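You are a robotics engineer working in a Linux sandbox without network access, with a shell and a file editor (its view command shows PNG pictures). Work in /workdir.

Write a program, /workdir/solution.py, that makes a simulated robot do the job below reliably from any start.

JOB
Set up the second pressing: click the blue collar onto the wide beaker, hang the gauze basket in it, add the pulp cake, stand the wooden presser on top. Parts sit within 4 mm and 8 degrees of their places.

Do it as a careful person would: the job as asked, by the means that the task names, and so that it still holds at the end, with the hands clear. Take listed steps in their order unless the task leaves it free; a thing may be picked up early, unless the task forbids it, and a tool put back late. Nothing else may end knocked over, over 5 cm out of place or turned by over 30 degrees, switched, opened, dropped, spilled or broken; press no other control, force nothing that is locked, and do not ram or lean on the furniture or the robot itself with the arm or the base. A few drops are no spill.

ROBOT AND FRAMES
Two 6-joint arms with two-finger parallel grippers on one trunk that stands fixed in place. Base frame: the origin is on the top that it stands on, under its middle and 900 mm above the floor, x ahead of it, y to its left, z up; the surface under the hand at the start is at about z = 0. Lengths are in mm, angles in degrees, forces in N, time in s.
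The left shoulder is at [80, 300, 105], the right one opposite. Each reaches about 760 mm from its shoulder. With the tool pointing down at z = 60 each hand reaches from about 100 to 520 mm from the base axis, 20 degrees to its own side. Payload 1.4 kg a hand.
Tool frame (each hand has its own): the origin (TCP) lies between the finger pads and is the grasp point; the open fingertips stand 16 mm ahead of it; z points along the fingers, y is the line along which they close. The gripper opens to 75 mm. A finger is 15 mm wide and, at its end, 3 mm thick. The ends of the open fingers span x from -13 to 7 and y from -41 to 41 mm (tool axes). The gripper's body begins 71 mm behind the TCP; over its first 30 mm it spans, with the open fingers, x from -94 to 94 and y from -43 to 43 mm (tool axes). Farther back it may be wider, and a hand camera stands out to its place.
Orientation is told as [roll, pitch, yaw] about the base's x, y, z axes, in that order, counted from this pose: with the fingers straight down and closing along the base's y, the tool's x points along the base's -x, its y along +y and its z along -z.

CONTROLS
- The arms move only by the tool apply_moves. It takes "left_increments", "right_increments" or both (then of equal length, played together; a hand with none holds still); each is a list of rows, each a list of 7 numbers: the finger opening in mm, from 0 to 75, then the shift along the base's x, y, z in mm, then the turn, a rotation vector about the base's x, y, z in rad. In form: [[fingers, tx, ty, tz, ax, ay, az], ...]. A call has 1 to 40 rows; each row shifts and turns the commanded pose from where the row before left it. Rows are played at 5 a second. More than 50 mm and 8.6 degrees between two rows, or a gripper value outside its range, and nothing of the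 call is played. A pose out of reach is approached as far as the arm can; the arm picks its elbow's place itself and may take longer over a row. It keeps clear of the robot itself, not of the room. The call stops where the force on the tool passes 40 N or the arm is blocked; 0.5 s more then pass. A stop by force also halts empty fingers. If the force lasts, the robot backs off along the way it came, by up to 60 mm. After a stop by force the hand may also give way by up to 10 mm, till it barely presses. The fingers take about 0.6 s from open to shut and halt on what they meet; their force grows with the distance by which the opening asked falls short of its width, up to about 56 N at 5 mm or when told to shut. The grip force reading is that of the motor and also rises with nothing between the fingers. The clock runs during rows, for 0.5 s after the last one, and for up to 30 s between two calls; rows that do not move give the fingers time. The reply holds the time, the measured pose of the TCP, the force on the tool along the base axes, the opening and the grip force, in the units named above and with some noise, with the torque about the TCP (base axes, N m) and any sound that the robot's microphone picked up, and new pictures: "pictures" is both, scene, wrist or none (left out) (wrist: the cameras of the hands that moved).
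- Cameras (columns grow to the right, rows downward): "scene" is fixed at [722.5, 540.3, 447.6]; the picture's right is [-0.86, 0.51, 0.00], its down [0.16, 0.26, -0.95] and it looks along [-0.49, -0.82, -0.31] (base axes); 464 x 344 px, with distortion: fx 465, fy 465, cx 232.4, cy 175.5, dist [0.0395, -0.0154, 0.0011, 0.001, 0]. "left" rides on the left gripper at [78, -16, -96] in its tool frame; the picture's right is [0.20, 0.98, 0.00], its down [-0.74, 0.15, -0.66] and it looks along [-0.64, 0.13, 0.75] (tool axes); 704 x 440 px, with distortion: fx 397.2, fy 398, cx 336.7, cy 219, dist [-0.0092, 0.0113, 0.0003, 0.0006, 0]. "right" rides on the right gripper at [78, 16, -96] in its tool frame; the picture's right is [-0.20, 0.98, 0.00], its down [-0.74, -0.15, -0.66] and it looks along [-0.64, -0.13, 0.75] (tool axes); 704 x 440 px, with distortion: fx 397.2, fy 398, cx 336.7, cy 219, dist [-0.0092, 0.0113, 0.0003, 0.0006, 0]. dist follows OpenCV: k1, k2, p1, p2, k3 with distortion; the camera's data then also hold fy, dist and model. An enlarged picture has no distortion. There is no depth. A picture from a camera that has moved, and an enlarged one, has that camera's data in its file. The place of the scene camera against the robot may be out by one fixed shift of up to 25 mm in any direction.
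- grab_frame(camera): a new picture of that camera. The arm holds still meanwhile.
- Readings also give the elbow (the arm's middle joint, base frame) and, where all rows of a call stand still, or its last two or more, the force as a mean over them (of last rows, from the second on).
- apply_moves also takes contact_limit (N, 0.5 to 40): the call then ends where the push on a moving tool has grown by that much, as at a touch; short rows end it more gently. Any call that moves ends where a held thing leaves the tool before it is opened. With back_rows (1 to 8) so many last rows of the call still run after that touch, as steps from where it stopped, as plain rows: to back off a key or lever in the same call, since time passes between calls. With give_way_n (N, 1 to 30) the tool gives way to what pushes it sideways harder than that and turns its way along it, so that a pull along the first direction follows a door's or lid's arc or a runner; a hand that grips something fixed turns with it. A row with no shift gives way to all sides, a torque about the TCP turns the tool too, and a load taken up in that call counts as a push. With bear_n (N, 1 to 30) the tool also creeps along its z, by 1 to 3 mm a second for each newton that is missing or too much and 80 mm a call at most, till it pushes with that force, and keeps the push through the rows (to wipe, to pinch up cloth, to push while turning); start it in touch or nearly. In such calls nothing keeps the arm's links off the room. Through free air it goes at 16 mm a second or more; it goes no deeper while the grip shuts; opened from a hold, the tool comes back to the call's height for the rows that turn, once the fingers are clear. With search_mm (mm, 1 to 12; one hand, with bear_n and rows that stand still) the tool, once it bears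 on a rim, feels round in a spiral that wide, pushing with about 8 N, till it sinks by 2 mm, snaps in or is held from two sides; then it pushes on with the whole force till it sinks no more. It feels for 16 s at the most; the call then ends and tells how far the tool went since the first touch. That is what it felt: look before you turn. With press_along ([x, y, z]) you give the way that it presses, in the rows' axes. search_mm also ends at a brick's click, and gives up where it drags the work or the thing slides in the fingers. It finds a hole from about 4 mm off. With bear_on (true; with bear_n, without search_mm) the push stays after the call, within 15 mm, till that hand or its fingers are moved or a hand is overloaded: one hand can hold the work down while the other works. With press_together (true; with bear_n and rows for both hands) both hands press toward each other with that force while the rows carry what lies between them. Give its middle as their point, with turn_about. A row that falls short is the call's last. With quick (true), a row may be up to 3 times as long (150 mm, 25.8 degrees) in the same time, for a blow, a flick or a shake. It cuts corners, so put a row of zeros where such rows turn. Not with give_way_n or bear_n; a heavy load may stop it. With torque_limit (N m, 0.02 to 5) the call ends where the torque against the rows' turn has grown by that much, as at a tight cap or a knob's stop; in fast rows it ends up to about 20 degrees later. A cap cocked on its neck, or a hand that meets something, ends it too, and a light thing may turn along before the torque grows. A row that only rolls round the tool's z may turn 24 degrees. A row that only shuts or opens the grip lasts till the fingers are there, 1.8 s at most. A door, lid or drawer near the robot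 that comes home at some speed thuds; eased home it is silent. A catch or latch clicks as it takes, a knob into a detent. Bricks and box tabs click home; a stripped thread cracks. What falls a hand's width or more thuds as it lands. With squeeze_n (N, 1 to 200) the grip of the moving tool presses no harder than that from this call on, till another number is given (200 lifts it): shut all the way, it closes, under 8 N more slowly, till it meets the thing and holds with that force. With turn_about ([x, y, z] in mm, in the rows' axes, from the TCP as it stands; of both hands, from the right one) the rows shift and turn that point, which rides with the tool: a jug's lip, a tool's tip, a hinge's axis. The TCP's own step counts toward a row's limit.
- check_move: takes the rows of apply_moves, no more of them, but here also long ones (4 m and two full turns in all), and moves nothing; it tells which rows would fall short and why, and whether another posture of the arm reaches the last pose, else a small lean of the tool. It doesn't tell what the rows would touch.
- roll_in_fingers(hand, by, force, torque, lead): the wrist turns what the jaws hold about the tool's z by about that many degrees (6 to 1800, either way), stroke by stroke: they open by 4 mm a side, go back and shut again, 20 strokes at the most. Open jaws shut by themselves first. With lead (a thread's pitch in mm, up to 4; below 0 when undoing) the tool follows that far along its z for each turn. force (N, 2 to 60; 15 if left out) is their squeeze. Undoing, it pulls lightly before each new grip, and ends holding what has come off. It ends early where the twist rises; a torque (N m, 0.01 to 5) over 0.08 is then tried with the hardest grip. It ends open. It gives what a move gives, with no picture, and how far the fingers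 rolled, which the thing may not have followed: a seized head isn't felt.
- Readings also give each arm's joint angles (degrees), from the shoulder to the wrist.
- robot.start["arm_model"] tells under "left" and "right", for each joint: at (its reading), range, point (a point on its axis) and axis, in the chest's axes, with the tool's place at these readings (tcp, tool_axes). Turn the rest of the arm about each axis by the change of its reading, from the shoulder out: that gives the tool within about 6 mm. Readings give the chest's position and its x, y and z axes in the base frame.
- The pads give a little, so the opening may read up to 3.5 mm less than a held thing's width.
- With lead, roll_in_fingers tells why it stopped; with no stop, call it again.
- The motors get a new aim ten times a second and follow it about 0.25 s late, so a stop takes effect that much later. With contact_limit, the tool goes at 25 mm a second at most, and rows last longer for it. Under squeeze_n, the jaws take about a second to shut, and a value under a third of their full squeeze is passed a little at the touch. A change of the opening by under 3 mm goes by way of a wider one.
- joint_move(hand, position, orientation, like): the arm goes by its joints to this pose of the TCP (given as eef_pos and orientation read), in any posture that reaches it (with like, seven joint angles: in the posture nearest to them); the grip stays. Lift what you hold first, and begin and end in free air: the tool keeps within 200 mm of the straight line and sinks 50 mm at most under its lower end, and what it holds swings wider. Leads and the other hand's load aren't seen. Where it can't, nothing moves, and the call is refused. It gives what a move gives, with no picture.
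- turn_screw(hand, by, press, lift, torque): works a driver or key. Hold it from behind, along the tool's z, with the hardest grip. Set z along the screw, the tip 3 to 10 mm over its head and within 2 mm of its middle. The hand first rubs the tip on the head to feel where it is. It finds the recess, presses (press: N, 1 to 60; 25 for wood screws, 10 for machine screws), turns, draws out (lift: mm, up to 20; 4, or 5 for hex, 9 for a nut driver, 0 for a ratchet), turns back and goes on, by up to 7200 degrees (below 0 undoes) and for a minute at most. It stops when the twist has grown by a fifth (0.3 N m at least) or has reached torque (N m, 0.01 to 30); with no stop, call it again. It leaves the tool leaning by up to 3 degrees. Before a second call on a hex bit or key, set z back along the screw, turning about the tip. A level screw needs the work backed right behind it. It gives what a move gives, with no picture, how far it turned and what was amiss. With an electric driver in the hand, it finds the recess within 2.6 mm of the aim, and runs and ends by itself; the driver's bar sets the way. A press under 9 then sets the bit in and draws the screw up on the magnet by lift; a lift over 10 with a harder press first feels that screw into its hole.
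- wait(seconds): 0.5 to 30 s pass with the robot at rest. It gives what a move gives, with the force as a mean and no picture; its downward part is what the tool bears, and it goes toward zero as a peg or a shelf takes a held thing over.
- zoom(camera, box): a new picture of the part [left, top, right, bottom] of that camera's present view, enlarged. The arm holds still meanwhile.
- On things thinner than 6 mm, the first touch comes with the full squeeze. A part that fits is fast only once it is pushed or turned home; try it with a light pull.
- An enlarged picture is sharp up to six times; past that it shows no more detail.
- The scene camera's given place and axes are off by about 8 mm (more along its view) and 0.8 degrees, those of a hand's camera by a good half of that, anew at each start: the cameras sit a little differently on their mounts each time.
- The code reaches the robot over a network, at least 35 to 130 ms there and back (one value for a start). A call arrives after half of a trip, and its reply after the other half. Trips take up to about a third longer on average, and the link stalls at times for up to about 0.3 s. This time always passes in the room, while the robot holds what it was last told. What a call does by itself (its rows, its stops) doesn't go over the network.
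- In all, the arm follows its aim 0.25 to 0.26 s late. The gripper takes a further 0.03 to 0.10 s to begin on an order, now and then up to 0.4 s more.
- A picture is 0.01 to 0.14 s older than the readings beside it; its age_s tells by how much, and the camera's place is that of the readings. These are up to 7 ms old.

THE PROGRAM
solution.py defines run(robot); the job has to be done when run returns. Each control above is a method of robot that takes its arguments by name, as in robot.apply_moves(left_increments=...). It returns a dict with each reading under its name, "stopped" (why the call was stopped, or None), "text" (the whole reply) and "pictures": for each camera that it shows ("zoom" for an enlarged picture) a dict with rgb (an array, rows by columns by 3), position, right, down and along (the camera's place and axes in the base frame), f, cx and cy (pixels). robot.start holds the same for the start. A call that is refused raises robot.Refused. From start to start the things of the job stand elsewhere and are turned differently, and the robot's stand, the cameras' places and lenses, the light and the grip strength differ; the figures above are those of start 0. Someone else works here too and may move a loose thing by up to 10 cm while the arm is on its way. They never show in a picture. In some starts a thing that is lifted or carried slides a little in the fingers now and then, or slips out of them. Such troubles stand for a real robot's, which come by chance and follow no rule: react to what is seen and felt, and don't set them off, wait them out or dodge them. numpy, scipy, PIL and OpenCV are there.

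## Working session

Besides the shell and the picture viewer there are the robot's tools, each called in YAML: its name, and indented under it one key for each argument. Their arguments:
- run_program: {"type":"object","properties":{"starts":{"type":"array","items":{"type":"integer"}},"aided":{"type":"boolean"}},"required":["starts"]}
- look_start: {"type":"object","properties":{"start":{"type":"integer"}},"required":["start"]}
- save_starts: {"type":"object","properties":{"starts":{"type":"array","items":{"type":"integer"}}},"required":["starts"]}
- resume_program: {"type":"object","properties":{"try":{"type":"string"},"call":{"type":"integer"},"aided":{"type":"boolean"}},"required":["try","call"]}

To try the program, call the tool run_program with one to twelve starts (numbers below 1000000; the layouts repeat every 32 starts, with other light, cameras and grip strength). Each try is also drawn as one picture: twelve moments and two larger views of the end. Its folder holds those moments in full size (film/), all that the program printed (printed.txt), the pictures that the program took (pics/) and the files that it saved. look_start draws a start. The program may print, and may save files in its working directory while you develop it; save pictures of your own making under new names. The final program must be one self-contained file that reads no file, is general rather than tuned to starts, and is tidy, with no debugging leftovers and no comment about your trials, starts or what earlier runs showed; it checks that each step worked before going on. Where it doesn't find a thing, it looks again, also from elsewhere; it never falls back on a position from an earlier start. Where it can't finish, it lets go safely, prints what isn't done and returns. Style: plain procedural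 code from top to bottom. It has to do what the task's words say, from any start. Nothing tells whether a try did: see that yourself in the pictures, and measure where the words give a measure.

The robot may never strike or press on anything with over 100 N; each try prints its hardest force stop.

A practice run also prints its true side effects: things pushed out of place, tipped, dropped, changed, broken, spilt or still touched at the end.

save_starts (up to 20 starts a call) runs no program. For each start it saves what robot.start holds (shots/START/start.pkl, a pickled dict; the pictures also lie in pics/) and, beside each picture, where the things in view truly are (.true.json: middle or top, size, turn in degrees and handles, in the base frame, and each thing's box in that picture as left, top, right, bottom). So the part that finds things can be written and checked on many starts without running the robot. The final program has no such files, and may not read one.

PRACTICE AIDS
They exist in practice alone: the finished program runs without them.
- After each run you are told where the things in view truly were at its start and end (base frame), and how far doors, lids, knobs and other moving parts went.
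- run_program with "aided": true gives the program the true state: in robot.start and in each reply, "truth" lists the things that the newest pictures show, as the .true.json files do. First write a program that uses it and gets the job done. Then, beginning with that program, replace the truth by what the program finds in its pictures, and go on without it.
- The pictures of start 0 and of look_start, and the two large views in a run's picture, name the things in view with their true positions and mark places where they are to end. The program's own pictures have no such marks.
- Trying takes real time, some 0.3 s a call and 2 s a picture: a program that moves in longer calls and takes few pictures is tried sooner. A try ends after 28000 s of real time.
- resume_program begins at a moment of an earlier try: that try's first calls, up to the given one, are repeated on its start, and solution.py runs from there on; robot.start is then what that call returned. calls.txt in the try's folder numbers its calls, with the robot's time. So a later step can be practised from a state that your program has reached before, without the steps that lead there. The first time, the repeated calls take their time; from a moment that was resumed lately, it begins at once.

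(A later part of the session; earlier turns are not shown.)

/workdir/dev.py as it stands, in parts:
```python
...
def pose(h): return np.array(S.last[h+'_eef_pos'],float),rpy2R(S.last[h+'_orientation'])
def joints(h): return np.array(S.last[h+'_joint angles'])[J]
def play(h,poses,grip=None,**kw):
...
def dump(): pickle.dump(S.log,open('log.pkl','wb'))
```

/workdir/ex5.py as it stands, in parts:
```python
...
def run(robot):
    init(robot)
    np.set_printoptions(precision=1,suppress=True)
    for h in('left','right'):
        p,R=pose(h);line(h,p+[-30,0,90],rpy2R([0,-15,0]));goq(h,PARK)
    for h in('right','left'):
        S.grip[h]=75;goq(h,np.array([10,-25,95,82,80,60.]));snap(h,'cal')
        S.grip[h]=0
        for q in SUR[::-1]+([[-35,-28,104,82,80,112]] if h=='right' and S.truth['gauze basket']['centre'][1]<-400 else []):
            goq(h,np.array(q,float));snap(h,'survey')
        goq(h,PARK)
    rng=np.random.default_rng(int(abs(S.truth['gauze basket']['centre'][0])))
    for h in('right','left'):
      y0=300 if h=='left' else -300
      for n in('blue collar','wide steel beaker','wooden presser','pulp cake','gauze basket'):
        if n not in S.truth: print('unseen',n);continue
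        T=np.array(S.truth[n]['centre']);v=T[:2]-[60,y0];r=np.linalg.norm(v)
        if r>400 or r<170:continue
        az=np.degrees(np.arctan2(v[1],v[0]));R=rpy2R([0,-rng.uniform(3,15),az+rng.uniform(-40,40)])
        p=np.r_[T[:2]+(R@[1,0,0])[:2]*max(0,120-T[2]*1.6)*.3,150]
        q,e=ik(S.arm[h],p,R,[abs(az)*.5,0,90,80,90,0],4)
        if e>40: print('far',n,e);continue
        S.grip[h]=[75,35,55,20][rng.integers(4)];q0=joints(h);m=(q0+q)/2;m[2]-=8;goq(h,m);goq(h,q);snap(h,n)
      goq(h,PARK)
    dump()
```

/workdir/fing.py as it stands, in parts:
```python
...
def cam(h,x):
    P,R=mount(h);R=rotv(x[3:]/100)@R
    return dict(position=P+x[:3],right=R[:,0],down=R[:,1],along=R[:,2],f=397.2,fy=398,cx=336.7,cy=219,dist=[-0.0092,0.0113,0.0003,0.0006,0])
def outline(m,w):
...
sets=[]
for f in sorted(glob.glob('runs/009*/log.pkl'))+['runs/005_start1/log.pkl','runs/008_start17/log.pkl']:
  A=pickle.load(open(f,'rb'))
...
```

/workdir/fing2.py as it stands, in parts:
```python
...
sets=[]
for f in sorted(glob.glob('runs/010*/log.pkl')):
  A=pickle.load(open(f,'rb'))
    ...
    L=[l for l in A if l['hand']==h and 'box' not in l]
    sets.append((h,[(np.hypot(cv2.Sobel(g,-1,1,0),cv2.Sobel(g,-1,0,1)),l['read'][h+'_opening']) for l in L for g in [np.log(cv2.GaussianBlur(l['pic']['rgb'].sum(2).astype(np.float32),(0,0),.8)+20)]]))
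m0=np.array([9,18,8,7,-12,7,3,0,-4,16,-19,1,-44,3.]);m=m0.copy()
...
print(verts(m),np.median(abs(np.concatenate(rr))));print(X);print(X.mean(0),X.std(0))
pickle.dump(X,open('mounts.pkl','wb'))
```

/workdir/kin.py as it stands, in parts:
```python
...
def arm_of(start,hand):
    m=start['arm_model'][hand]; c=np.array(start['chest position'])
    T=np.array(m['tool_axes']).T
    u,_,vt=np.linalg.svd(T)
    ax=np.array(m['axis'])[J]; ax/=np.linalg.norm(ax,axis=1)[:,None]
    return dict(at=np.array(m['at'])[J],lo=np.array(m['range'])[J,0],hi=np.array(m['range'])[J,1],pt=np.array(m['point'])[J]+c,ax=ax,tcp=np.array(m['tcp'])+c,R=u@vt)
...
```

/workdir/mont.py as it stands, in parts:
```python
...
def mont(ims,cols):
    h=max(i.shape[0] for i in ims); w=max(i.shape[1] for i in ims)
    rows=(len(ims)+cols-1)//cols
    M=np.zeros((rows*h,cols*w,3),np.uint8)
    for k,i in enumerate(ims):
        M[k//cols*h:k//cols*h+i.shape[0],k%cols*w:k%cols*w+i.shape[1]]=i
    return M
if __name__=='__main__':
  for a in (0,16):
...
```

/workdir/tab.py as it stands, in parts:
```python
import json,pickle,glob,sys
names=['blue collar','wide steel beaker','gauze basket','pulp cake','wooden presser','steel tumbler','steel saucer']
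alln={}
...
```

```bash
cd /workdir; mkdir -p src; cat > src/10_head.py <<'E'
"""Sets up the second pressing: collar onto the beaker, basket into the collar,
pulp cake into the basket, presser onto the cake.

Every part is round, so the hand cameras find it by fitting circles of known size.
Lengths are in mm and poses are (position, rotation matrix) in the base frame.
"""
import cv2
import numpy as np
from scipy.ndimage import gaussian_filter1d, maximum_filter

HANDS = ("left", "right")
UP = np.array([0.0, 0.0, 1.0])
TOOL_DOWN = np.diag([-1.0, 1.0, -1.0])

# The parts, measured from the middle of their foot.
#   rings:   (radius, height, kind of edge that the circle makes in a picture)
#   profile: (radius, height) of the outside, from the foot up
#   search:  height and radii of the circles by which the part is first spotted
#   handle:  (inner radius, outer radius, height, colour)
PARTS = {
    "collar": dict(
        feature="blue", search=(13, (62.5, 40)), handle=(64, 127, 14, "blue"),
        rings=[(62.5, 15, "outline"), (62.0, 0.5, "outline"),
               (42.3, 15, "hole"), (40, 12.8, "hole"), (40, 10, "hole")],
        profile=[(62.0, 0.5), (62.5, 15)]),
    "beaker": dict(
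        feature="light", search=(80, (55.4,)), rings=[(55.4, 79.6, "ridge")],
        profile=[(56, 0), (56, 80)]),
    "basket": dict(
        feature="light", search=(58, (38.6,)), handle=(57, 118, 57, "red"),
        rings=[(38.6, 58, "ridge"), (47, 43, "step")],
        profile=[(36, 0), (38, 3), (38, 42), (47, 42.5), (47, 43), (38.5, 43.5), (39.5, 58)]),
    "cake": dict(
        feature="light", search=(24, (25,)),
        rings=[(24.5, 25, "outline"), (25.3, 21, "outline"), (25.3, 2, "outline")],
        profile=[(25.3, 2), (25.3, 21), (24.5, 25)]),
    "presser": dict(
        feature="wood", search=(12, (33.5,)),
        rings=[(33.5, 1, "outline"), (33.5, 13.5, "outline"), (30, 16, "outline"),
               (15.2, 65, "outline"), (15.2, 73, "outline"), (11.5, 77.5, "outline")],
        profile=[(33.5, 1), (33.5, 13.5), (30, 16), (15, 16.5), (10, 25), (10, 58),
                 (15.2, 65), (15.2, 73), (11.5, 77.5)]),
    "tumbler": dict(
        feature="light", search=(104, (36,)), rings=[(36, 104, "ridge")],
        profile=[(32, 0), (37, 105)]),
}

# The right hand's camera in its tool frame; the left one is its mirror image.
MOUNT_POSITION = np.array([78.3, 16.1, -96.1])
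MOUNT_AXES = np.array([[-0.2029, 0.9792, 0.0], [-0.7386, -0.1530, -0.6565], [-0.6428, -0.1332, 0.7543]]).T
# A finger in the tool frame, y counted from its pad: its outline as the camera sees it, and convex pieces.
FINGER_OUTLINE = np.array([[8, 17.6, -40.5], [7.7, 6.6, -13.5], [7.2, 1.6, 15.6], [5, 0, 15.6],
                           [-4.9, 0, 16.4], [-17.8, -0.5, -0.5], [-48.5, 1.6, -35.5]])
FINGER_PIECES = [np.array([[7.5, 2.5, 16.5], [7, 0, 16.5], [-5, 0, 16.5], [-5, 2.5, 16.5],
                           [8, 6.6, -13.5], [8, 0, -13.5], [-29, 0, -13.5], [-29, 6.6, -13.5]]),
                 np.array([[8, 6.6, -13.5], [8, 0, -13.5], [-29, 0, -13.5], [-29, 6.6, -13.5],
                           [9, 24, -52], [9, 0, -52], [-70, 0, -52], [-70, 24, -52]]),
                 np.array([[x, y, z] for x in (11, -94) for y in (-60, 27) for z in (-51, -62)])]


# ---------------------------------------------------------------- geometry

def unit(v):
    return v / (np.linalg.norm(v, axis=-1, keepdims=True) + 1e-12)


def rotation(vector):
    return cv2.Rodrigues(np.array(vector, float))[0]


def rotation_vector(matrix):
    skew = np.array([matrix[2, 1] - matrix[1, 2], matrix[0, 2] - matrix[2, 0], matrix[1, 0] - matrix[0, 1]]) / 2
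    sine, cosine = np.linalg.norm(skew), (np.trace(matrix) - 1) / 2
    if sine < 1e-3 and cosine < 0:
        return cv2.Rodrigues(np.ascontiguousarray(matrix))[0].ravel()
    return skew * np.arctan2(sine, cosine) / max(sine, 1e-12)


def about_z(degrees):
    return rotation([0, 0, np.radians(degrees)])


def swing(a, b):
    """The shortest rotation that takes direction a to direction b."""
    axis = np.cross(a, b)
    return rotation(unit(axis) * np.arctan2(np.linalg.norm(axis), a @ b))


def angle_between(a, b):
    return np.degrees(np.arctan2(np.linalg.norm(np.cross(a, b)), a @ b))


def heading(v):
    return np.degrees(np.arctan2(v[1], v[0]))


def direction(degrees):
    a = np.radians(degrees)
    return np.stack([np.cos(a), np.sin(a), np.zeros_like(a)], -1)


def place_points(pose, points):
    return pose[0] + points @ pose[1].T


def compose(a, b):
    return a[0] + a[1] @ b[0], a[1] @ b[1]


def invert(pose):
    return -pose[1].T @ pose[0], pose[1].T


def circle(radius, height, count=48):
    return radius * direction(np.arange(count) * 360 / count) + height * UP


E
cat > src/30_vision.py <<'E'
# ---------------------------------------------------------------- pictures

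def nominal_mount(hand):
    if hand == "right":
        return MOUNT_POSITION, MOUNT_AXES
    mirror = np.diag([1.0, -1.0, 1.0])
    return mirror @ MOUNT_POSITION, mirror @ MOUNT_AXES @ np.diag([-1.0, 1.0, 1.0])


def project(view, points, camera=None):
    """Pixels of points; those behind the camera or far outside its view land off the picture."""
    position, axes = camera or view["camera"]
    local = (points - position) @ axes
    depth = np.maximum(local[..., 2], 1.0)
    x, y = np.clip(local[..., 0] / depth, -3, 3), np.clip(local[..., 1] / depth, -3, 3)
    fx, fy, cx, cy, k1, k2, p1, p2 = view["lens"]
    r2 = x * x + y * y
    k = 1 + k1 * r2 + k2 * r2 * r2
    return np.stack([cx + fx * (x * k + 2 * p1 * x * y + p2 * (r2 + 2 * x * x)),
                     cy + fy * (y * k + 2 * p2 * x * y + p1 * (r2 + 2 * y * y))], -1)


def sample(image, pixels):
    """The image's values at these pixels, zero outside it."""
    pixels = np.asarray(pixels, np.float32)
    grid = pixels if pixels.ndim == 3 else pixels.reshape(1, -1, 2)
    return cv2.remap(image, grid, None, cv2.INTER_LINEAR).reshape(pixels.shape[:-1])


def features(rgb):
    """Brightness and the three colours that matter, with the colour cast taken out."""
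    image = rgb.astype(np.float32) + 1
    grey = image[::4, ::4].reshape(-1, 3)
    grey = grey[(np.ptp(grey, axis=1) < 0.35 * grey.max(1)) & (grey[:, 1] > 20) & (grey.max(1) < 240)]
    if len(grey) > 100:
        image = image / np.median(grey / grey[:, 1:2], axis=0)
    red, green, blue = cv2.split(image.astype(np.float32))
    level = (red + green + blue) / 3
    return dict(light=np.sqrt(level + 10) / 5,
                blue=(blue - (red + green) / 2) / (0.25 * level + 55),
                wood=np.clip(2 * np.minimum(1.3 * (red - green), 1.3 * (green - blue)), -10, red - blue + 10)
                / (0.45 * level + 40),
                red=(red - green - np.abs(green - blue)) / (0.5 * level + 60))


def paint(mask, pixels, value=0.0):
    hull = cv2.convexHull(np.round(pixels.reshape(-1, 2) * 4).astype(np.int32))
    cv2.fillConvexPoly(mask, hull, value, shift=2)


def aim_view(view, tool, mount):
    """Sets where the picture was taken from, and marks the pixels that the fingers leave free."""
    view["tool"], view["camera"] = tool, compose(tool, mount)
    free = np.ones(view["light"].shape, np.float32)
    for side in (1, -1):
        for piece in FINGER_PIECES:
            paint(free, project(view, (piece + [0, view["opening"] / 2, 0]) * [1, side, 1], mount))
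    view["free"] = cv2.erode(free, np.ones((7, 7)), borderValue=0)
    return view


def hide(view, name, pose):
    """A copy of the view in which this part's pixels are no longer free."""
    part, free = PARTS[name], np.ones_like(view["free"])
    rings = [project(view, place_points(pose, circle(r, z))) for r, z in part["profile"]]
    for lower, upper in zip(rings, rings[1:]):
        paint(free, np.vstack([lower, upper]))
    if name == "collar":
        paint(free, project(view, place_points(pose, circle(39, 12))), 1.0)
    if "handle" in part:
        inner, outer, top, _ = part["handle"]
        box = np.array([[x, y, z] for x in (inner - 18, outer) for y in (-11, 11) for z in (top - 10, top + 1)])
        paint(free, project(view, place_points(pose, box)))
    return dict(view, free=view["free"] * cv2.erode(free, np.ones((7, 7))))


def trace_edges(image, pixels, normals, kinds, reach):
    """For each pixel, the offset along its normal to the best edge within reach, and that edge's strength."""
    steps = np.arange(-np.ceil(reach) - 4, np.ceil(reach) + 4.1, 0.5)
    along = pixels[:, None] + normals[:, None] * steps[None, :, None]
    across = normals[:, None, ::-1] * [1, -1]
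    along = np.clip(along, 1, np.array(image.shape[::-1]) - 2.0)
    profiles = sum(sample(image, along + k * across) for k in (-1, 0, 1)) / 3
    slope = 5.5 * gaussian_filter1d(profiles, 1.8, axis=1, order=1)
    ridge = -22 * gaussian_filter1d(profiles, 2.2, axis=1, order=2)
    kinds = kinds[:, None]
    answer = np.select([kinds == "outline", kinds == "hole", kinds == "ridge"], [-slope, slope, ridge], np.abs(slope))
    peaks = (answer >= np.roll(answer, 1, 1)) & (answer >= np.roll(answer, -1, 1)) & (np.abs(steps) <= reach)
    merit = peaks * answer / (np.abs(answer) + 0.25) * np.exp(-0.5 * (steps / reach) ** 2)
    best = np.clip(merit.argmax(1), 1, len(steps) - 2)
    rows = np.arange(len(pixels))
    before, at, after = answer[rows, best - 1], answer[rows, best], answer[rows, best + 1]
    fine = np.clip(0.25 * (after - before) / np.maximum(2 * at - before - after, 1e-6), -0.25, 0.25)
    return steps[best] + fine, np.where(merit.max(1) > 0, at, 0.0)


def calibrate_mount(hand, views):
    """Where the camera truly sits on the hand, from the outline of the fingers in several pictures."""
    position, axes = nominal_mount(hand)
    models = []
    for view in views:
        points, tangents = [], []
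        for side in (1, -1):
            corners = (FINGER_OUTLINE + [0, view["opening"] / 2, 0]) * [1, side, 1]
            for k, count in enumerate((8, 10, 1, 2, 5, 10) if view["opening"] > 45 else (8, 10)):
                points += [corners[k] + (i + 0.5) / count * (corners[k + 1] - corners[k]) for i in range(count)]
                tangents += [unit(corners[k + 1] - corners[k])] * count
        models.append((view, np.array(points), np.array(tangents)))

    shifts = np.mgrid[-14:15, -14:15, -14:15].reshape(3, -1).T
    score = 0
    for view, points, _ in models:
        light = cv2.GaussianBlur(view["light"], (0, 0), 0.8)
        edges = np.minimum(np.hypot(cv2.Sobel(light, -1, 1, 0), cv2.Sobel(light, -1, 0, 1)), 0.6)
        pixels = project(view, points[points[:, 2] > -20] - shifts[:, None], (position, axes))
        score = score + sample(cv2.GaussianBlur(edges, (0, 0), 1.5), pixels).sum(1)

    def mount(x):
        return position + x[:3], rotation(x[3:] / 100) @ axes

    x = np.r_[shifts[np.argmax(score)], 0.0, 0.0, 0.0]
    for reach in (6, 4, 3, 2, 2):
        normal_matrix, gradient = np.diag([0, 0, 0, 9.0, 9.0, 9.0]), -9 * np.r_[0, 0, 0, x[3:]]
        for view, points, tangents in models:
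            pixels = project(view, points, mount(x))
            normals = unit(project(view, points + 0.1 * tangents, mount(x)) - pixels)[:, ::-1] * [1, -1]
            offset, strength = trace_edges(view["light"], pixels, normals, np.array(["step"] * len(points)), reach)
            slopes = np.stack([((project(view, points, mount(x + d)) - pixels) * normals).sum(1) / 0.01
                               for d in 0.01 * np.eye(6)], 1)
            weight = np.minimum(strength / 0.15, 1) / (1 + (4 * offset / reach) ** 2)
            normal_matrix += slopes.T @ (weight[:, None] * slopes)
            gradient += slopes.T @ (weight * offset)
        x = x + np.linalg.solve(normal_matrix + 0.01 * np.eye(6), gradient)
    return mount(x)


# ---------------------------------------------------------------- finding parts

def visible_rings(view, name, pose):
    """Points of the part's rings that make an edge in this view: place, outward direction and kind."""
    part = PARTS[name]
    eye = pose[1].T @ (view["camera"][0] - pose[0])
    corners = np.array(part["profile"], float)
    solid = np.vstack([np.linspace(a, b, 2 + int(abs(b[1] - a[1]) / 3)) for a, b in zip(corners, corners[1:])])
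    holes = np.array([ring[:2] for ring in part["rings"] if ring[2] == "hole"])
    points, kinds = [], []
    for radius, height, kind in part["rings"]:
        ring = circle(radius, height, int(30 + 1.3 * radius))
        others = holes if kind == "hole" else solid[solid[:, 1] > height + 1] if kind == "step" else solid
        share = (others[:, 1] - eye[2]) / (height - eye[2])
        beyond = np.linalg.norm(eye[:2] + share[:, None, None] * (ring - eye)[:, :2], axis=2) - others[:, :1]
        if kind != "ridge":
            ring = ring[(beyond.max(0) < 0.05) if kind == "hole" else (beyond.min(0) > -0.05)]
        points.append(ring)
        kinds += [kind] * len(ring)
    points = np.vstack(points)
    return points, unit(points * [1, 1, 0]), np.array(kinds)


def fit_part(view, name, pose, doubt, reach=7.0):
    """Draws the part's rings onto the picture's edges.

    The given pose is the first guess, good to doubt = (mm of height, degrees of tilt).
    Returns the pose, the share of its edges that are in view, and the share of those that were found.
    """
    part = PARTS[name]
    pivot = part["search"][0] * UP
    prior = np.diag(1 / np.array([30, 30, doubt[0], np.radians(doubt[1]), np.radians(doubt[1])]) ** 2)

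    def posed(x):
        axes = rotation([x[3], x[4], 0]) @ pose[1]
        return pose[0] + x[:3] + (pose[1] - axes) @ pivot, axes

    x = np.zeros(5)
    for width in np.r_[np.geomspace(reach, 2, 5), 2]:
        points, outward, kinds = visible_rings(view, name, posed(x))
        pixels = project(view, place_points(posed(x), points))
        free = sample(view["free"], pixels) > 0.9
        if free.sum() < 12:
            return dict(name=name, pose=pose, seen=0.0, support=0.0)
        points, outward, kinds, pixels = points[free], outward[free], kinds[free], pixels[free]
        tangents = project(view, place_points(posed(x), points + 0.1 * np.cross(UP, outward))) - pixels
        normals = unit(tangents)[:, ::-1] * [1, -1]
        normals *= np.sign(((project(view, place_points(posed(x), points + 0.1 * outward)) - pixels)
                            * normals).sum(1) + 1e-9)[:, None]
        offset, strength = trace_edges(view[part["feature"]], pixels, normals, kinds, width)
        slopes = np.stack([((project(view, place_points(posed(x + d), points)) - pixels) * normals).sum(1) / d.sum()
                           for d in np.diag([0.01, 0.01, 0.01, 1e-4, 1e-4])], 1)
        rough = 0.5 + (name == "cake") * 250 / np.linalg.norm(view["camera"][0] - pose[0])
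        step = np.zeros(5)
        for _ in range(4):
            miss = offset - slopes @ step
            weight = np.minimum(strength / 0.15, 1) / (1 + (miss / max(width / 3, rough)) ** 2) ** 2 / (2 * rough) ** 2
            information = slopes.T @ (weight[:, None] * slopes)
            step = np.linalg.solve(information + prior, slopes.T @ (weight * offset) - prior @ x)
        x = x + step
    found = (np.abs(offset - slopes @ step) < 0.4 + rough) * np.clip(strength / 0.12, 0, 1)
    return dict(name=name, pose=posed(x), seen=free.mean(), support=found.mean(), information=information)


def spot_circles(view, name, around, span, count):
    """Places near `around` where the picture shows the part's circles, the clearest first."""
    height, radii = PARTS[name]["search"]
    step = np.clip((view["camera"][0][2] - around[2] - height) / 250, 0.7, 1.5)
    ticks = np.arange(-span - radii[0], span + radii[0], step)
    grid = np.stack([*np.meshgrid(ticks, ticks), np.zeros((len(ticks),) * 2)], -1)
    pixels = project(view, around + grid + height * UP)
    flat = cv2.GaussianBlur(sample(view[PARTS[name]["feature"]], pixels), (0, 0), 0.8)
    gx, gy = cv2.Sobel(flat, -1, 1, 0), cv2.Sobel(flat, -1, 0, 1)
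    damping = cv2.erode(sample(view["free"], pixels), np.ones((3, 3))) / (gx * gx + gy * gy + 0.15)
    cosine, sine = (gx * gx - gy * gy) * damping, 2 * gx * gy * damping
    half = int(1.1 * radii[0] / step) + 4
    ky, kx = np.mgrid[-half:half + 1, -half:half + 1] * step
    twice = 2 * np.arctan2(ky, kx)
    scores = []
    scales = np.linspace(0.92, 1.08, 5)
    for scale in scales:
        band = sum(np.exp(-0.5 * ((np.hypot(kx, ky) - scale * r) / (1.2 * step)) ** 2) for r in radii)
        band /= band.sum()
        scores.append(sum(cv2.filter2D(image, -1, (band * wave).astype(np.float32), borderType=cv2.BORDER_CONSTANT)
                          for image, wave in ((cosine, np.cos(twice)), (sine, np.sin(twice)))))
    score = np.max(scores, 0) * (np.linalg.norm(grid, axis=2) < span)
    peaks = np.argwhere((score == maximum_filter(score, int(12 / step))) & (score > 0.1))
    places = []
    for row, column in sorted(peaks, key=lambda peak: -score[tuple(peak)])[:count]:
        scale = scales[np.argmax([s[row, column] for s in scores])]
        eye = view["camera"][0]
        places.append(eye + (around + grid[row, column] + height * UP - eye) / scale - height * UP)
    return places


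def surface(view, feature, pose, radii, height):
    """The feature's values where level circles on a part are in view."""
    pixels = project(view, place_points(pose, np.vstack([circle(r, height, 36) for r in radii])))
    values = sample(view[feature], pixels)[sample(view["free"], pixels) > 0.9]
    return values if len(values) > 5 else np.zeros(1)


def find_handle(view, name, pose):
    """The pose turned so that its x points along the part's handle; None if the handle doesn't show."""
    inner, outer, height, colour = PARTS[name]["handle"]
    angles = np.arange(0, 360, 2.0)
    along, across = direction(angles)[:, None], direction(angles + 90)[:, None]
    spine = along * np.linspace(inner + 4, outer - 8, 12)[:, None] + height * UP
    shares = []
    for offsets in ((-6, 0, 6), (-24, 24)):
        pixels = project(view, place_points(pose, np.concatenate([spine + k * across for k in offsets], 1)))
        free = sample(view["free"], pixels) > 0.9
        shares.append(((sample(view[colour], pixels) > 0.5) & free).sum(1) / np.maximum(free.sum(1), 12))
    score = gaussian_filter1d(shares[0] - shares[1], 1, mode="wrap")
    return (pose[0], pose[1] @ about_z(angles[score.argmax()])) if score.max() > 0.55 else None


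def looks_right(view, name, pose):
    """Whether the inside of a fitted outline has the part's colour."""
    if name == "collar":
        return np.mean(surface(view, "blue", pose, (46, 52, 58), 15) > 0.45) > 0.7
    if name == "presser":
        return np.mean(surface(view, "wood", pose, (10, 20, 27), 15) > 0.45) > 0.7
    if name == "cake":
        top = surface(view, "light", pose, (4, 11, 18), 26)
        return np.percentile(top, 10) > 2.1 and np.std(top) < 0.25
    return True


def detect(view, name, around, span, doubt=(8.0, 3.0), count=4):
    """All good sightings of a standing part with its foot near `around`, the best first."""
    sightings = []
    for place in spot_circles(view, name, around, span, count):
        fit = fit_part(view, name, (place, np.eye(3)), doubt)
        if fit["seen"] < 0.3 or fit["support"] < 0.5 or not looks_right(view, name, fit["pose"]):
            continue
        fit["score"] = fit["support"] * min(1.0, 0.3 + fit["seen"])
        turned = find_handle(view, name, fit["pose"]) if "handle" in PARTS[name] else None
        fit.update(pose=turned or fit["pose"], handle=turned is not None)
        sightings.append(fit)
    return sorted(sightings, key=lambda fit: -fit["score"])


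E
cat > tv.py <<'E'
import pickle,glob,sys,time
exec(open('src/10_head.py').read()+open('src/30_vision.py').read())
np.set_printoptions(precision=1,suppress=True,linewidth=170)
NAMES={'collar':'blue collar','beaker':'wide steel beaker','basket':'gauze basket','cake':'pulp cake','presser':'wooden presser','tumbler':'steel tumbler'}
def truepose(t,n):
    o={'collar':32.5,'basket':35.5}.get(n,0);c=np.array(t['centre'],float)-o*direction(np.array(t['yaw'],float));c[2]=t['foot_top_z'][0];return c,about_z(t['yaw'])
def mkview(l):
    p=l['pic'];h=l['hand'];v=features(p['rgb']);v.update(rgb=p['rgb'],hand=h,lens=(p['f'],p['fy'],p['cx'],p['cy'],*p['dist'][:4]),opening=l['read'][h+'_opening'],q=np.array(l['read'][h+'_joint angles'])[[0,1,3,4,5,6]])
    A=np.array([p['right'],p['down'],p['along']]).T;u,_,vt=np.linalg.svd(A)
    v['read']=compose((np.array(p['position']),u@vt),invert(nominal_mount(h)));return v
def load(f):
    L=[l for l in pickle.load(open(f,'rb')) if 'box' not in l];V=[mkview(l) for l in L];M={}
    for h in HANDS:
        M[h]=calibrate_mount(h,[v for v in V if v['hand']==h][:5])
    for v,l in zip(V,L): aim_view(v,v['read'],M[v['hand']]);v['tag']=l['tag']
    T={n:truepose(L[-1]['truth'][m],n) for n,m in NAMES.items() if m in L[-1]['truth']}
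    return V,M,T
def show(v,fits,col=(0,255,0)):
    im=(255*(v['rgb'][:,:,::-1]/255)**.75*(0.7+.3*v['free'][...,None])).astype(np.uint8).copy()
    for f in fits:
        pts,_,_=visible_rings(v,f['name'],f['pose'])
        if 'handle' in PARTS[f['name']] and f.get('handle'): pts=np.vstack([pts,[[x,0,PARTS[f['name']]['handle'][2]] for x in range(60,120,5)]])
        u=project(v,place_points(f['pose'],pts))
        for x in u[::2]: cv2.circle(im,(int(x[0]*8),int(x[1]*8)),6,f.get('col',col),-1,cv2.LINE_AA,3)
        c=u.mean(0);cv2.putText(im,'%s %.2f %.2f'%(f['name'][:4],f['support'],f['seen']),(int(c[0])-40,int(c[1])),0,.5,(0,255,255),1,cv2.LINE_AA)
    return im
if __name__=='__main__':
    out=[];X=pickle.load(open('mounts.pkl','rb'));k=0
    for f in sorted(glob.glob('runs/009*/log.pkl'))+sorted(glob.glob('runs/010*/log.pkl')):
        t0=time.time();V,M,T=load(f)
        if '010' in f:
            print('mount diff',[M[h][0]-nominal_mount(h)[0]-X[k+i][:3]+[2,0,.5] for i,h in enumerate(HANDS)]);k+=2
        for v in V:
            v['fits']=[]
            for n in PARTS:
                z=2 if n=='cake' else 0
                for d in detect(v,n,np.r_[v['camera'][0][:2],z],380,count=5):
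                    d['err']=d['pose'][0]-T[n][0] if n in T else np.full(3,99.);d['ok']=np.linalg.norm(d['err'][:2])<35;d['col']=(0,255,0) if d['ok'] else (0,0,255);v['fits'].append(d)
        print(f,round(time.time()-t0),{n:(max([round(d['score'],2) for v in V if v['tag'] in('survey','cal') for d in v['fits'] if d['name']==n and d['ok']]+[0]).__float__(),max([round(d['score'],2) for v in V for d in v['fits'] if d['name']==n and not d['ok']]+[0]).__float__()) for n in PARTS})
        out.append((f,[{k:v[k] for k in('hand','q','read','fits','tag','camera')} for v in V],M,T))
        from mont import mont
        cv2.imwrite('v/d_%s.png'%f.split('/')[1],mont([show(v,v['fits']) for v in V],3))
    pickle.dump(out,open('dets.pkl','wb'))
E
python3 tv.py
```

```text
Still running in the background as job /tmp/bash_jobs.1000/4ed1c5dafcd2 (pid 1889).
```

```bash
cat /tmp/bash_jobs.1000/4ed1c5dafcd2/stdout /tmp/bash_jobs.1000/4ed1c5dafcd2/stderr; ls /workdir/v; top -bn1 | head -12
```

```text
runs/009_start32/log.pkl 58 {'collar': (0.9800000190734863, 0.0), 'beaker': (1.0, 0.9900000095367432), 'basket': (0.0, 0.6700000166893005), 'cake': (0.8600000143051147, 0.6700000166893005), 'presser': (0.9599999785423279, 0.0), 'tumbler': (0.8700000047683716, 1.0)}
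runs/009_start43/log.pkl 52 {'collar': (0.8600000143051147, 0.0), 'beaker': (1.0, 0.87), 'basket': (0.949999988079071, 0.6700000166893005), 'cake': (1.0, 0.5099999904632568), 'presser': (0.9700000286102295, 0.0), 'tumbler': (0.9599999785423279, 1.0)}
runs/009_start53/log.pkl 57 {'collar': (0.9800000190734863, 0.0), 'beaker': (1.0, 0.9599999785423279), 'basket': (0.0, 0.6800000071525574), 'cake': (0.8799999952316284, 0.6899999976158142), 'presser': (0.9900000095367432, 0.0), 'tumbler': (0.91, 1.0)}
runs/009_start56/log.pkl 116 {'collar': (0.7200000286102295, 0.0), 'beaker': (1.0, 0.949999988079071), 'basket': (0.8199999928474426, 0.6800000071525574), 'cake': (0.9900000095367432, 0.6200000047683716), 'presser': (1.0, 0.33), 'tumbler': (0.949999988079071, 1.0)}
mount diff [array([ 0.1,  0.1, -0.1]), array([0.1, 0. , 0.3])]
runs/010_start35/log.pkl 109 {'collar': (0.9399999976158142, 0.0), 'beaker': (1.0, 0.9900000095367432), 'basket': (0.9900000095367432, 0.6899999976158142), 'cake': (1.0, 0.8199999928474426), 'presser': (1.0, 0.5799999833106995), 'tumbler': (1.0, 1.0)}
mount diff [array([ 0.1, -0.2, -0.6]), array([0.4, 0.2, 0.5])]
runs/010_start41/log.pkl 66 {'collar': (0.9900000095367432, 0.0), 'beaker': (0.9900000095367432, 1.0), 'basket': (0.9399999976158142, 0.7099999785423279), 'cake': (0.9200000166893005, 0.5299999713897705), 'presser': (1.0, 0.0), 'tumbler': (0.8299999833106995, 1.0)}
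mount diff [array([ 0.1, -0. , -0.4]), array([-0.1,  0.1,  0.1])]
runs/010_start44/log.pkl 59 {'collar': (0.8600000143051147, 0.5400000214576721), 'beaker': (1.0, 0.9599999785423279), 'basket': (0.9200000166893005, 0.71), 'cake': (1.0, 0.54), 'presser': (1.0, 0.0), 'tumbler': (0.9200000166893005, 1.0)}
mount diff [array([-0.1,  0. ,  0. ]), array([0.1, 0.1, 0.5])]
runs/010_start47/log.pkl 80 {'collar': (0.9100000262260437, 0.0), 'beaker': (1.0, 0.8799999952316284), 'basket': (0.8899999856948853, 0.7300000190734863), 'cake': (1.0, 0.55), 'presser': (1.0, 0.0), 'tumbler': (1.0, 1.0)}
mount diff [array([-0.2, -0.7, -0. ]), array([-0.1, -0. , -0. ])]
runs/010_start54/log.pkl 86 {'collar': (0.8999999761581421, 0.57), 'beaker': (1.0, 0.9599999785423279), 'basket': (0.9700000286102295, 0.7599999904632568), 'cake': (0.9900000095367432, 0.7099999785423279), 'presser': (1.0, 0.5), 'tumbler': (1.0, 1.0)}
mount diff [array([ 0.2,  0.1, -0.1]), array([0.3, 0.1, 0.1])]
runs/010_start62/log.pkl 51 {'collar': (0.8700000047683716, 0.0), 'beaker': (1.0, 0.9399999976158142), 'basket': (0.8899999856948853, 0.7200000286102295), 'cake': (0.9599999785423279, 0.6100000143051147), 'presser': (0.9900000095367432, 0.3), 'tumbler': (0.8999999761581421, 1.0)}
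mount diff [array([-0.1, -0.3, -0.8]), array([0. , 0.2, 0.7])]
runs/010_start85/log.pkl 44 {'collar': (0.9700000286102295, 0.0), 'beaker': (1.0, 0.9900000095367432), 'basket': (0.0, 0.6899999976158142), 'cake': (0.8500000238418579, 0.6600000262260437), 'presser': (0.9599999785423279, 0.0), 'tumbler': (0.9200000166893005, 1.0)}
a.png
b.png
c.png
d_009_start32.png
d_009_start43.png
d_009_start53.png
d_009_start56.png
d_010_start35.png
d_010_start41.png
d_010_start44.png
d_010_start47.png
d_010_start54.png
d_010_start62.png
d_010_start85.png
scenes0.png
scenes16.png
w.png
top - 15:04:47 up 55 min,  0 users,  load average: 0.31, 0.81, 0.64
Tasks: 80 total, 1 running, 79 sleep, 0 d-sleep, 0 stopped, 0 zombie
%Cpu(s):  2.4 us,  2.4 sy,  0.0 ni, 95.1 id,  0.0 wa,  0.0 hi,  0.0 si,  0.0 st 
MiB Mem :   3984.8 total,   3441.1 free,    327.9 used,    436.9 buff/cache     
MiB Swap:      0.0 total,      0.0 free,      0.0 used.   3656.9 avail Mem 

  PID USER      PR  NI    VIRT    RES    SHR S  %CPU  %MEM     TIME+ COMMAND
    1 root      10 -10   65340  12896  10044 S   0.0   0.3   0:13.53 process_a+
    2 root      20   0       0      0      0 S   0.0   0.0   0:00.00 kthreadd
    3 root      20   0       0      0      0 S   0.0   0.0   0:00.00 pool_work+
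    4 root       0 -20       0      0      0 I   0.0   0.0   0:00.00 kworker/R+
    5 root       0 -20       0      0      0 I   0.0   0.0   0:00.00 kworker/R+
```

```bash
cd /workdir; cat > em.py <<'E'
import pickle,numpy as np,sys
from scipy.optimize import least_squares
exec(open('src/10_head.py').read())
import kin
np.set_printoptions(precision=1,suppress=True,linewidth=190)
D=pickle.load(open('dets.pkl','rb'))
st=pickle.load(open('shots/0/start.pkl','rb'));A={h:kin.arm_of(st,h) for h in HANDS}
pickle.dump(A,open('arms.pkl','wb'))
if __name__=='__main__':
  for f,V,M,T in D[4:7]:
    print(f)
    for v in V:
        s=''
        for n in PARTS:
            c=[d for d in v['fits'] if d['name']==n and d['ok'] and d['score']>.75]
            if c: d=c[0];s+=f" {n[:4]} {d['err']} t{np.degrees(d['pose'][1][:2,2])}"
        print(v['hand'][0],v['q'].round(),s)
E
python3 em.py | cut -c1-260
```

```text
runs/010_start35/log.pkl
r [  9. -24.  94.  82.  81.  58.] 
r [ 42. -28. 104.  81.  62. 112.]  beak [ 3.2 16.  18.1] t[-1.1 -2.1] tumb [-3.6 16.9 24.1] t[-1.5 -1.1]
r [ 21.  -7.  83.  81.  62. 113.]  beak [10.3  7.4  3.2] t[-1.3 -0.1] bask [12.8  8.8  2.9] t[-2.4 -1.6] cake [14.2 11.5 -5.7] t[-0.4 -1.2] tumb [ 9.6  6.9 15.4] t[-1.6  0.4]
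r [  1. -20.  90.  82.  75. 112.]  bask [13.9 -2.  -0.5] t[-2.4  0.5] tumb [ 8.6 -3.5 20.1] t[-0.9  0.3]
r [  4. -28. 105.  82. 100. 112.] 
l [  8. -25.  95.  82.  79.  57.]  coll [-5.1 -4.4 -3. ] t[2.3 0.7]
l [ 42. -29. 106.  81.  61. 112.]  beak [-5.4  2.1 -5.1] t[1.8 0.1] pres [-9.9  2.  -0.1] t[ 1.3 -0.4]
l [ 21.  -6.  82.  80.  62. 114.]  beak [-2.4 -0.8 -0.2] t[0.6 0.4] cake [ -1.3  -3.3 -17.7] t[-0.5  0.3]
l [  1. -21.  90.  81.  75. 113.]  coll [-2.6 -3.5  0.7] t[-0.1  2.7] beak [-1.8 -2.7 -1.4] t[1.1 0.4] pres [-3.6  0.3  8.9] t[0.5 1. ]
l [  4. -28. 104.  82.  99. 112.]  coll [-2.4 -0.4 -3.3] t[1.3 0.2]
r [ 54. -14. 108.  76.  94.  28.]  bask [ 1.5 17.2  5.4] t[-1.2 -2.6] cake [ 6.6 22.1 10.8] t[1.4 0.6]
l [  8. -27. 119.  78.  83. -33.]  coll [-3.9 -2.1 -3.1] t[2.3 0.5] beak [-4.6  2.5  1.3] t[ 2.1 -0.3]
l [ 55.   7.  91.  78.  88. -24.]  beak [-2.4  5.5  0.2] t[ 2.1 -0.4] bask [-2.8  1.  -4.4] t[2.1 1. ] pres [-4.2  6.2  0.6] t[0.6 0.4]
l [36. 19. 75. 79. 89. -8.]  pres [-3.3  4.7  3.4] t[1.1 0.4]
runs/010_start41/log.pkl
r [ 10. -25.  94.  82.  82.  58.]  bask [17.6 -3.5  2.8] t[-2.6  1.8]
r [ 42. -29. 106.  81.  62. 112.] 
r [ 20.  -6.  82.  81.  61. 112.]  coll [17.9  1.  -7.2] t[-3.5  0.8]
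r [  0. -21.  90.  82.  74. 112.]  beak [ 16.9 -12.2  -0.7] t[-3.8  2.2] cake [ 20.2 -12.   -1.4] t[0.3 0.6] pres [13.8 -9.8 17.4] t[-0.4 -0.3]
r [  4. -28. 105.  82. 100. 113.]  bask [11.8 -8.8  3.3] t[-1.7  1.9] tumb [ 7.8  1.5 19.9] t[-0.8  1.6]
l [  8. -25.  95.  82.  80.  57.] 
l [ 42. -29. 106.  81.  62. 113.]  coll [2.7 0.3 2.7] t[ 0.  -1.4]
l [ 20.  -6.  82.  80.  62. 113.]  coll [ 5.4  5.7 -4.2] t[-1.  -1.3]
l [  0. -21.  90.  82.  74. 112.] 
l [  5. -28. 104.  82. 100. 112.] 
r [75.  1. 94. 74. 91.  9.]  coll [-1.7 22.9  6.2] t[-0.7 -2.7]
r [ 35. -18. 113.  75.  93.  14.]  beak [8.7 6.8 3.7] t[-2.9 -0.8]
r [ 25.   4.  93.  71.  81. -35.]  pres [8.3 4.2 8.1] t[-3.4 -0.6]
r [  3.  11.  84.  79.  89. -10.]  cake [11.9 -3.3 -6.7] t[-0.   0.6]
l [ 73.   4.  91.  74.  84. -30.]  coll [ 2.9 -1.3  3.5] t[-0.5 -0. ] pres [-1. -5.  8.] t[-1.2  1.9]
runs/010_start44/log.pkl
r [  9. -25.  95.  81.  81.  58.]  cake [29.4  5.6  7.6] t[0.3 0.8] tumb [12.8 11.8 25. ] t[-3.9 -1. ]
r [ 42. -28. 103.  81.  62. 112.]  beak [ 8.5 27.2 15.8] t[-2.3 -2.5] pres [ 6.1 26.3 34.1] t[-4.  -3.4]
r [ 20.  -7.  82.  82.  61. 112.]  beak [21.8 14.9  0.9] t[-4.9 -1.4] pres [18.6 12.1 26.7] t[-0.8 -1.6]
r [ -0. -21.  90.  84.  74. 112.]  bask [25.6 -1.8  1.5] t[-4.2  0.1] cake [28.  -3.9 -1.6] t[-0.9 -0.2] tumb [15.6  1.2 24. ] t[-1.5 -0.5]
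r [  4. -28. 104.  82. 100. 112.]  bask [21.8 -2.6  1. ] t[-3.1  0.6] tumb [13.2 -0.6 25.8] t[-2.4  1.4]
l [ 10. -25.  94.  82.  81.  58.] 
l [ 42. -29. 106.  81.  61. 112.]  coll [ -1.6 -19.5  12.2] t[1.8 4.9] beak [ -5.7 -17.4  11.8] t[-0.6  1.7] pres [ -8.2 -22.2  19.6] t[-0.5  2.6]
l [ 20.  -6.  82.  81.  61. 112.]  beak [ 3.8 -8.5  3.5] t[-1.6  1.9] pres [  3.7 -10.4  19.7] t[-2.   1.8]
l [  1. -20.  90.  81.  75. 113.]  coll [7.7 1.1 3.3] t[-1.8 -1.5]
l [  4. -28. 105.  81.  99. 112.] 
r [64. -4. 99. 75. 95. 32.]  beak [-0.9 34.   7.4] t[-2.4 -4.9] pres [-2.3 32.5 17.2] t[-3.3 -5. ]
r [41. 19. 76. 74. 89. -7.]  pres [ 6.  21.8 10.3] t[-4.1 -3.4]
r [21.  3. 93. 69. 88. -9.]  pres [14.9  9.6 12.2] t[-5.3 -2.2]
l [ 62. -20. 113.  78.  98.  44.]  coll [ -8.  -10.    0.1] t[1.8 1.2]
l [72. 25. 67. 83. 93. 32.]  beak [-9.7 -8.9  1.1] t[1.9 1.3] bask [-16.5  -7.6   3.4] t[2.7 1.4]
```

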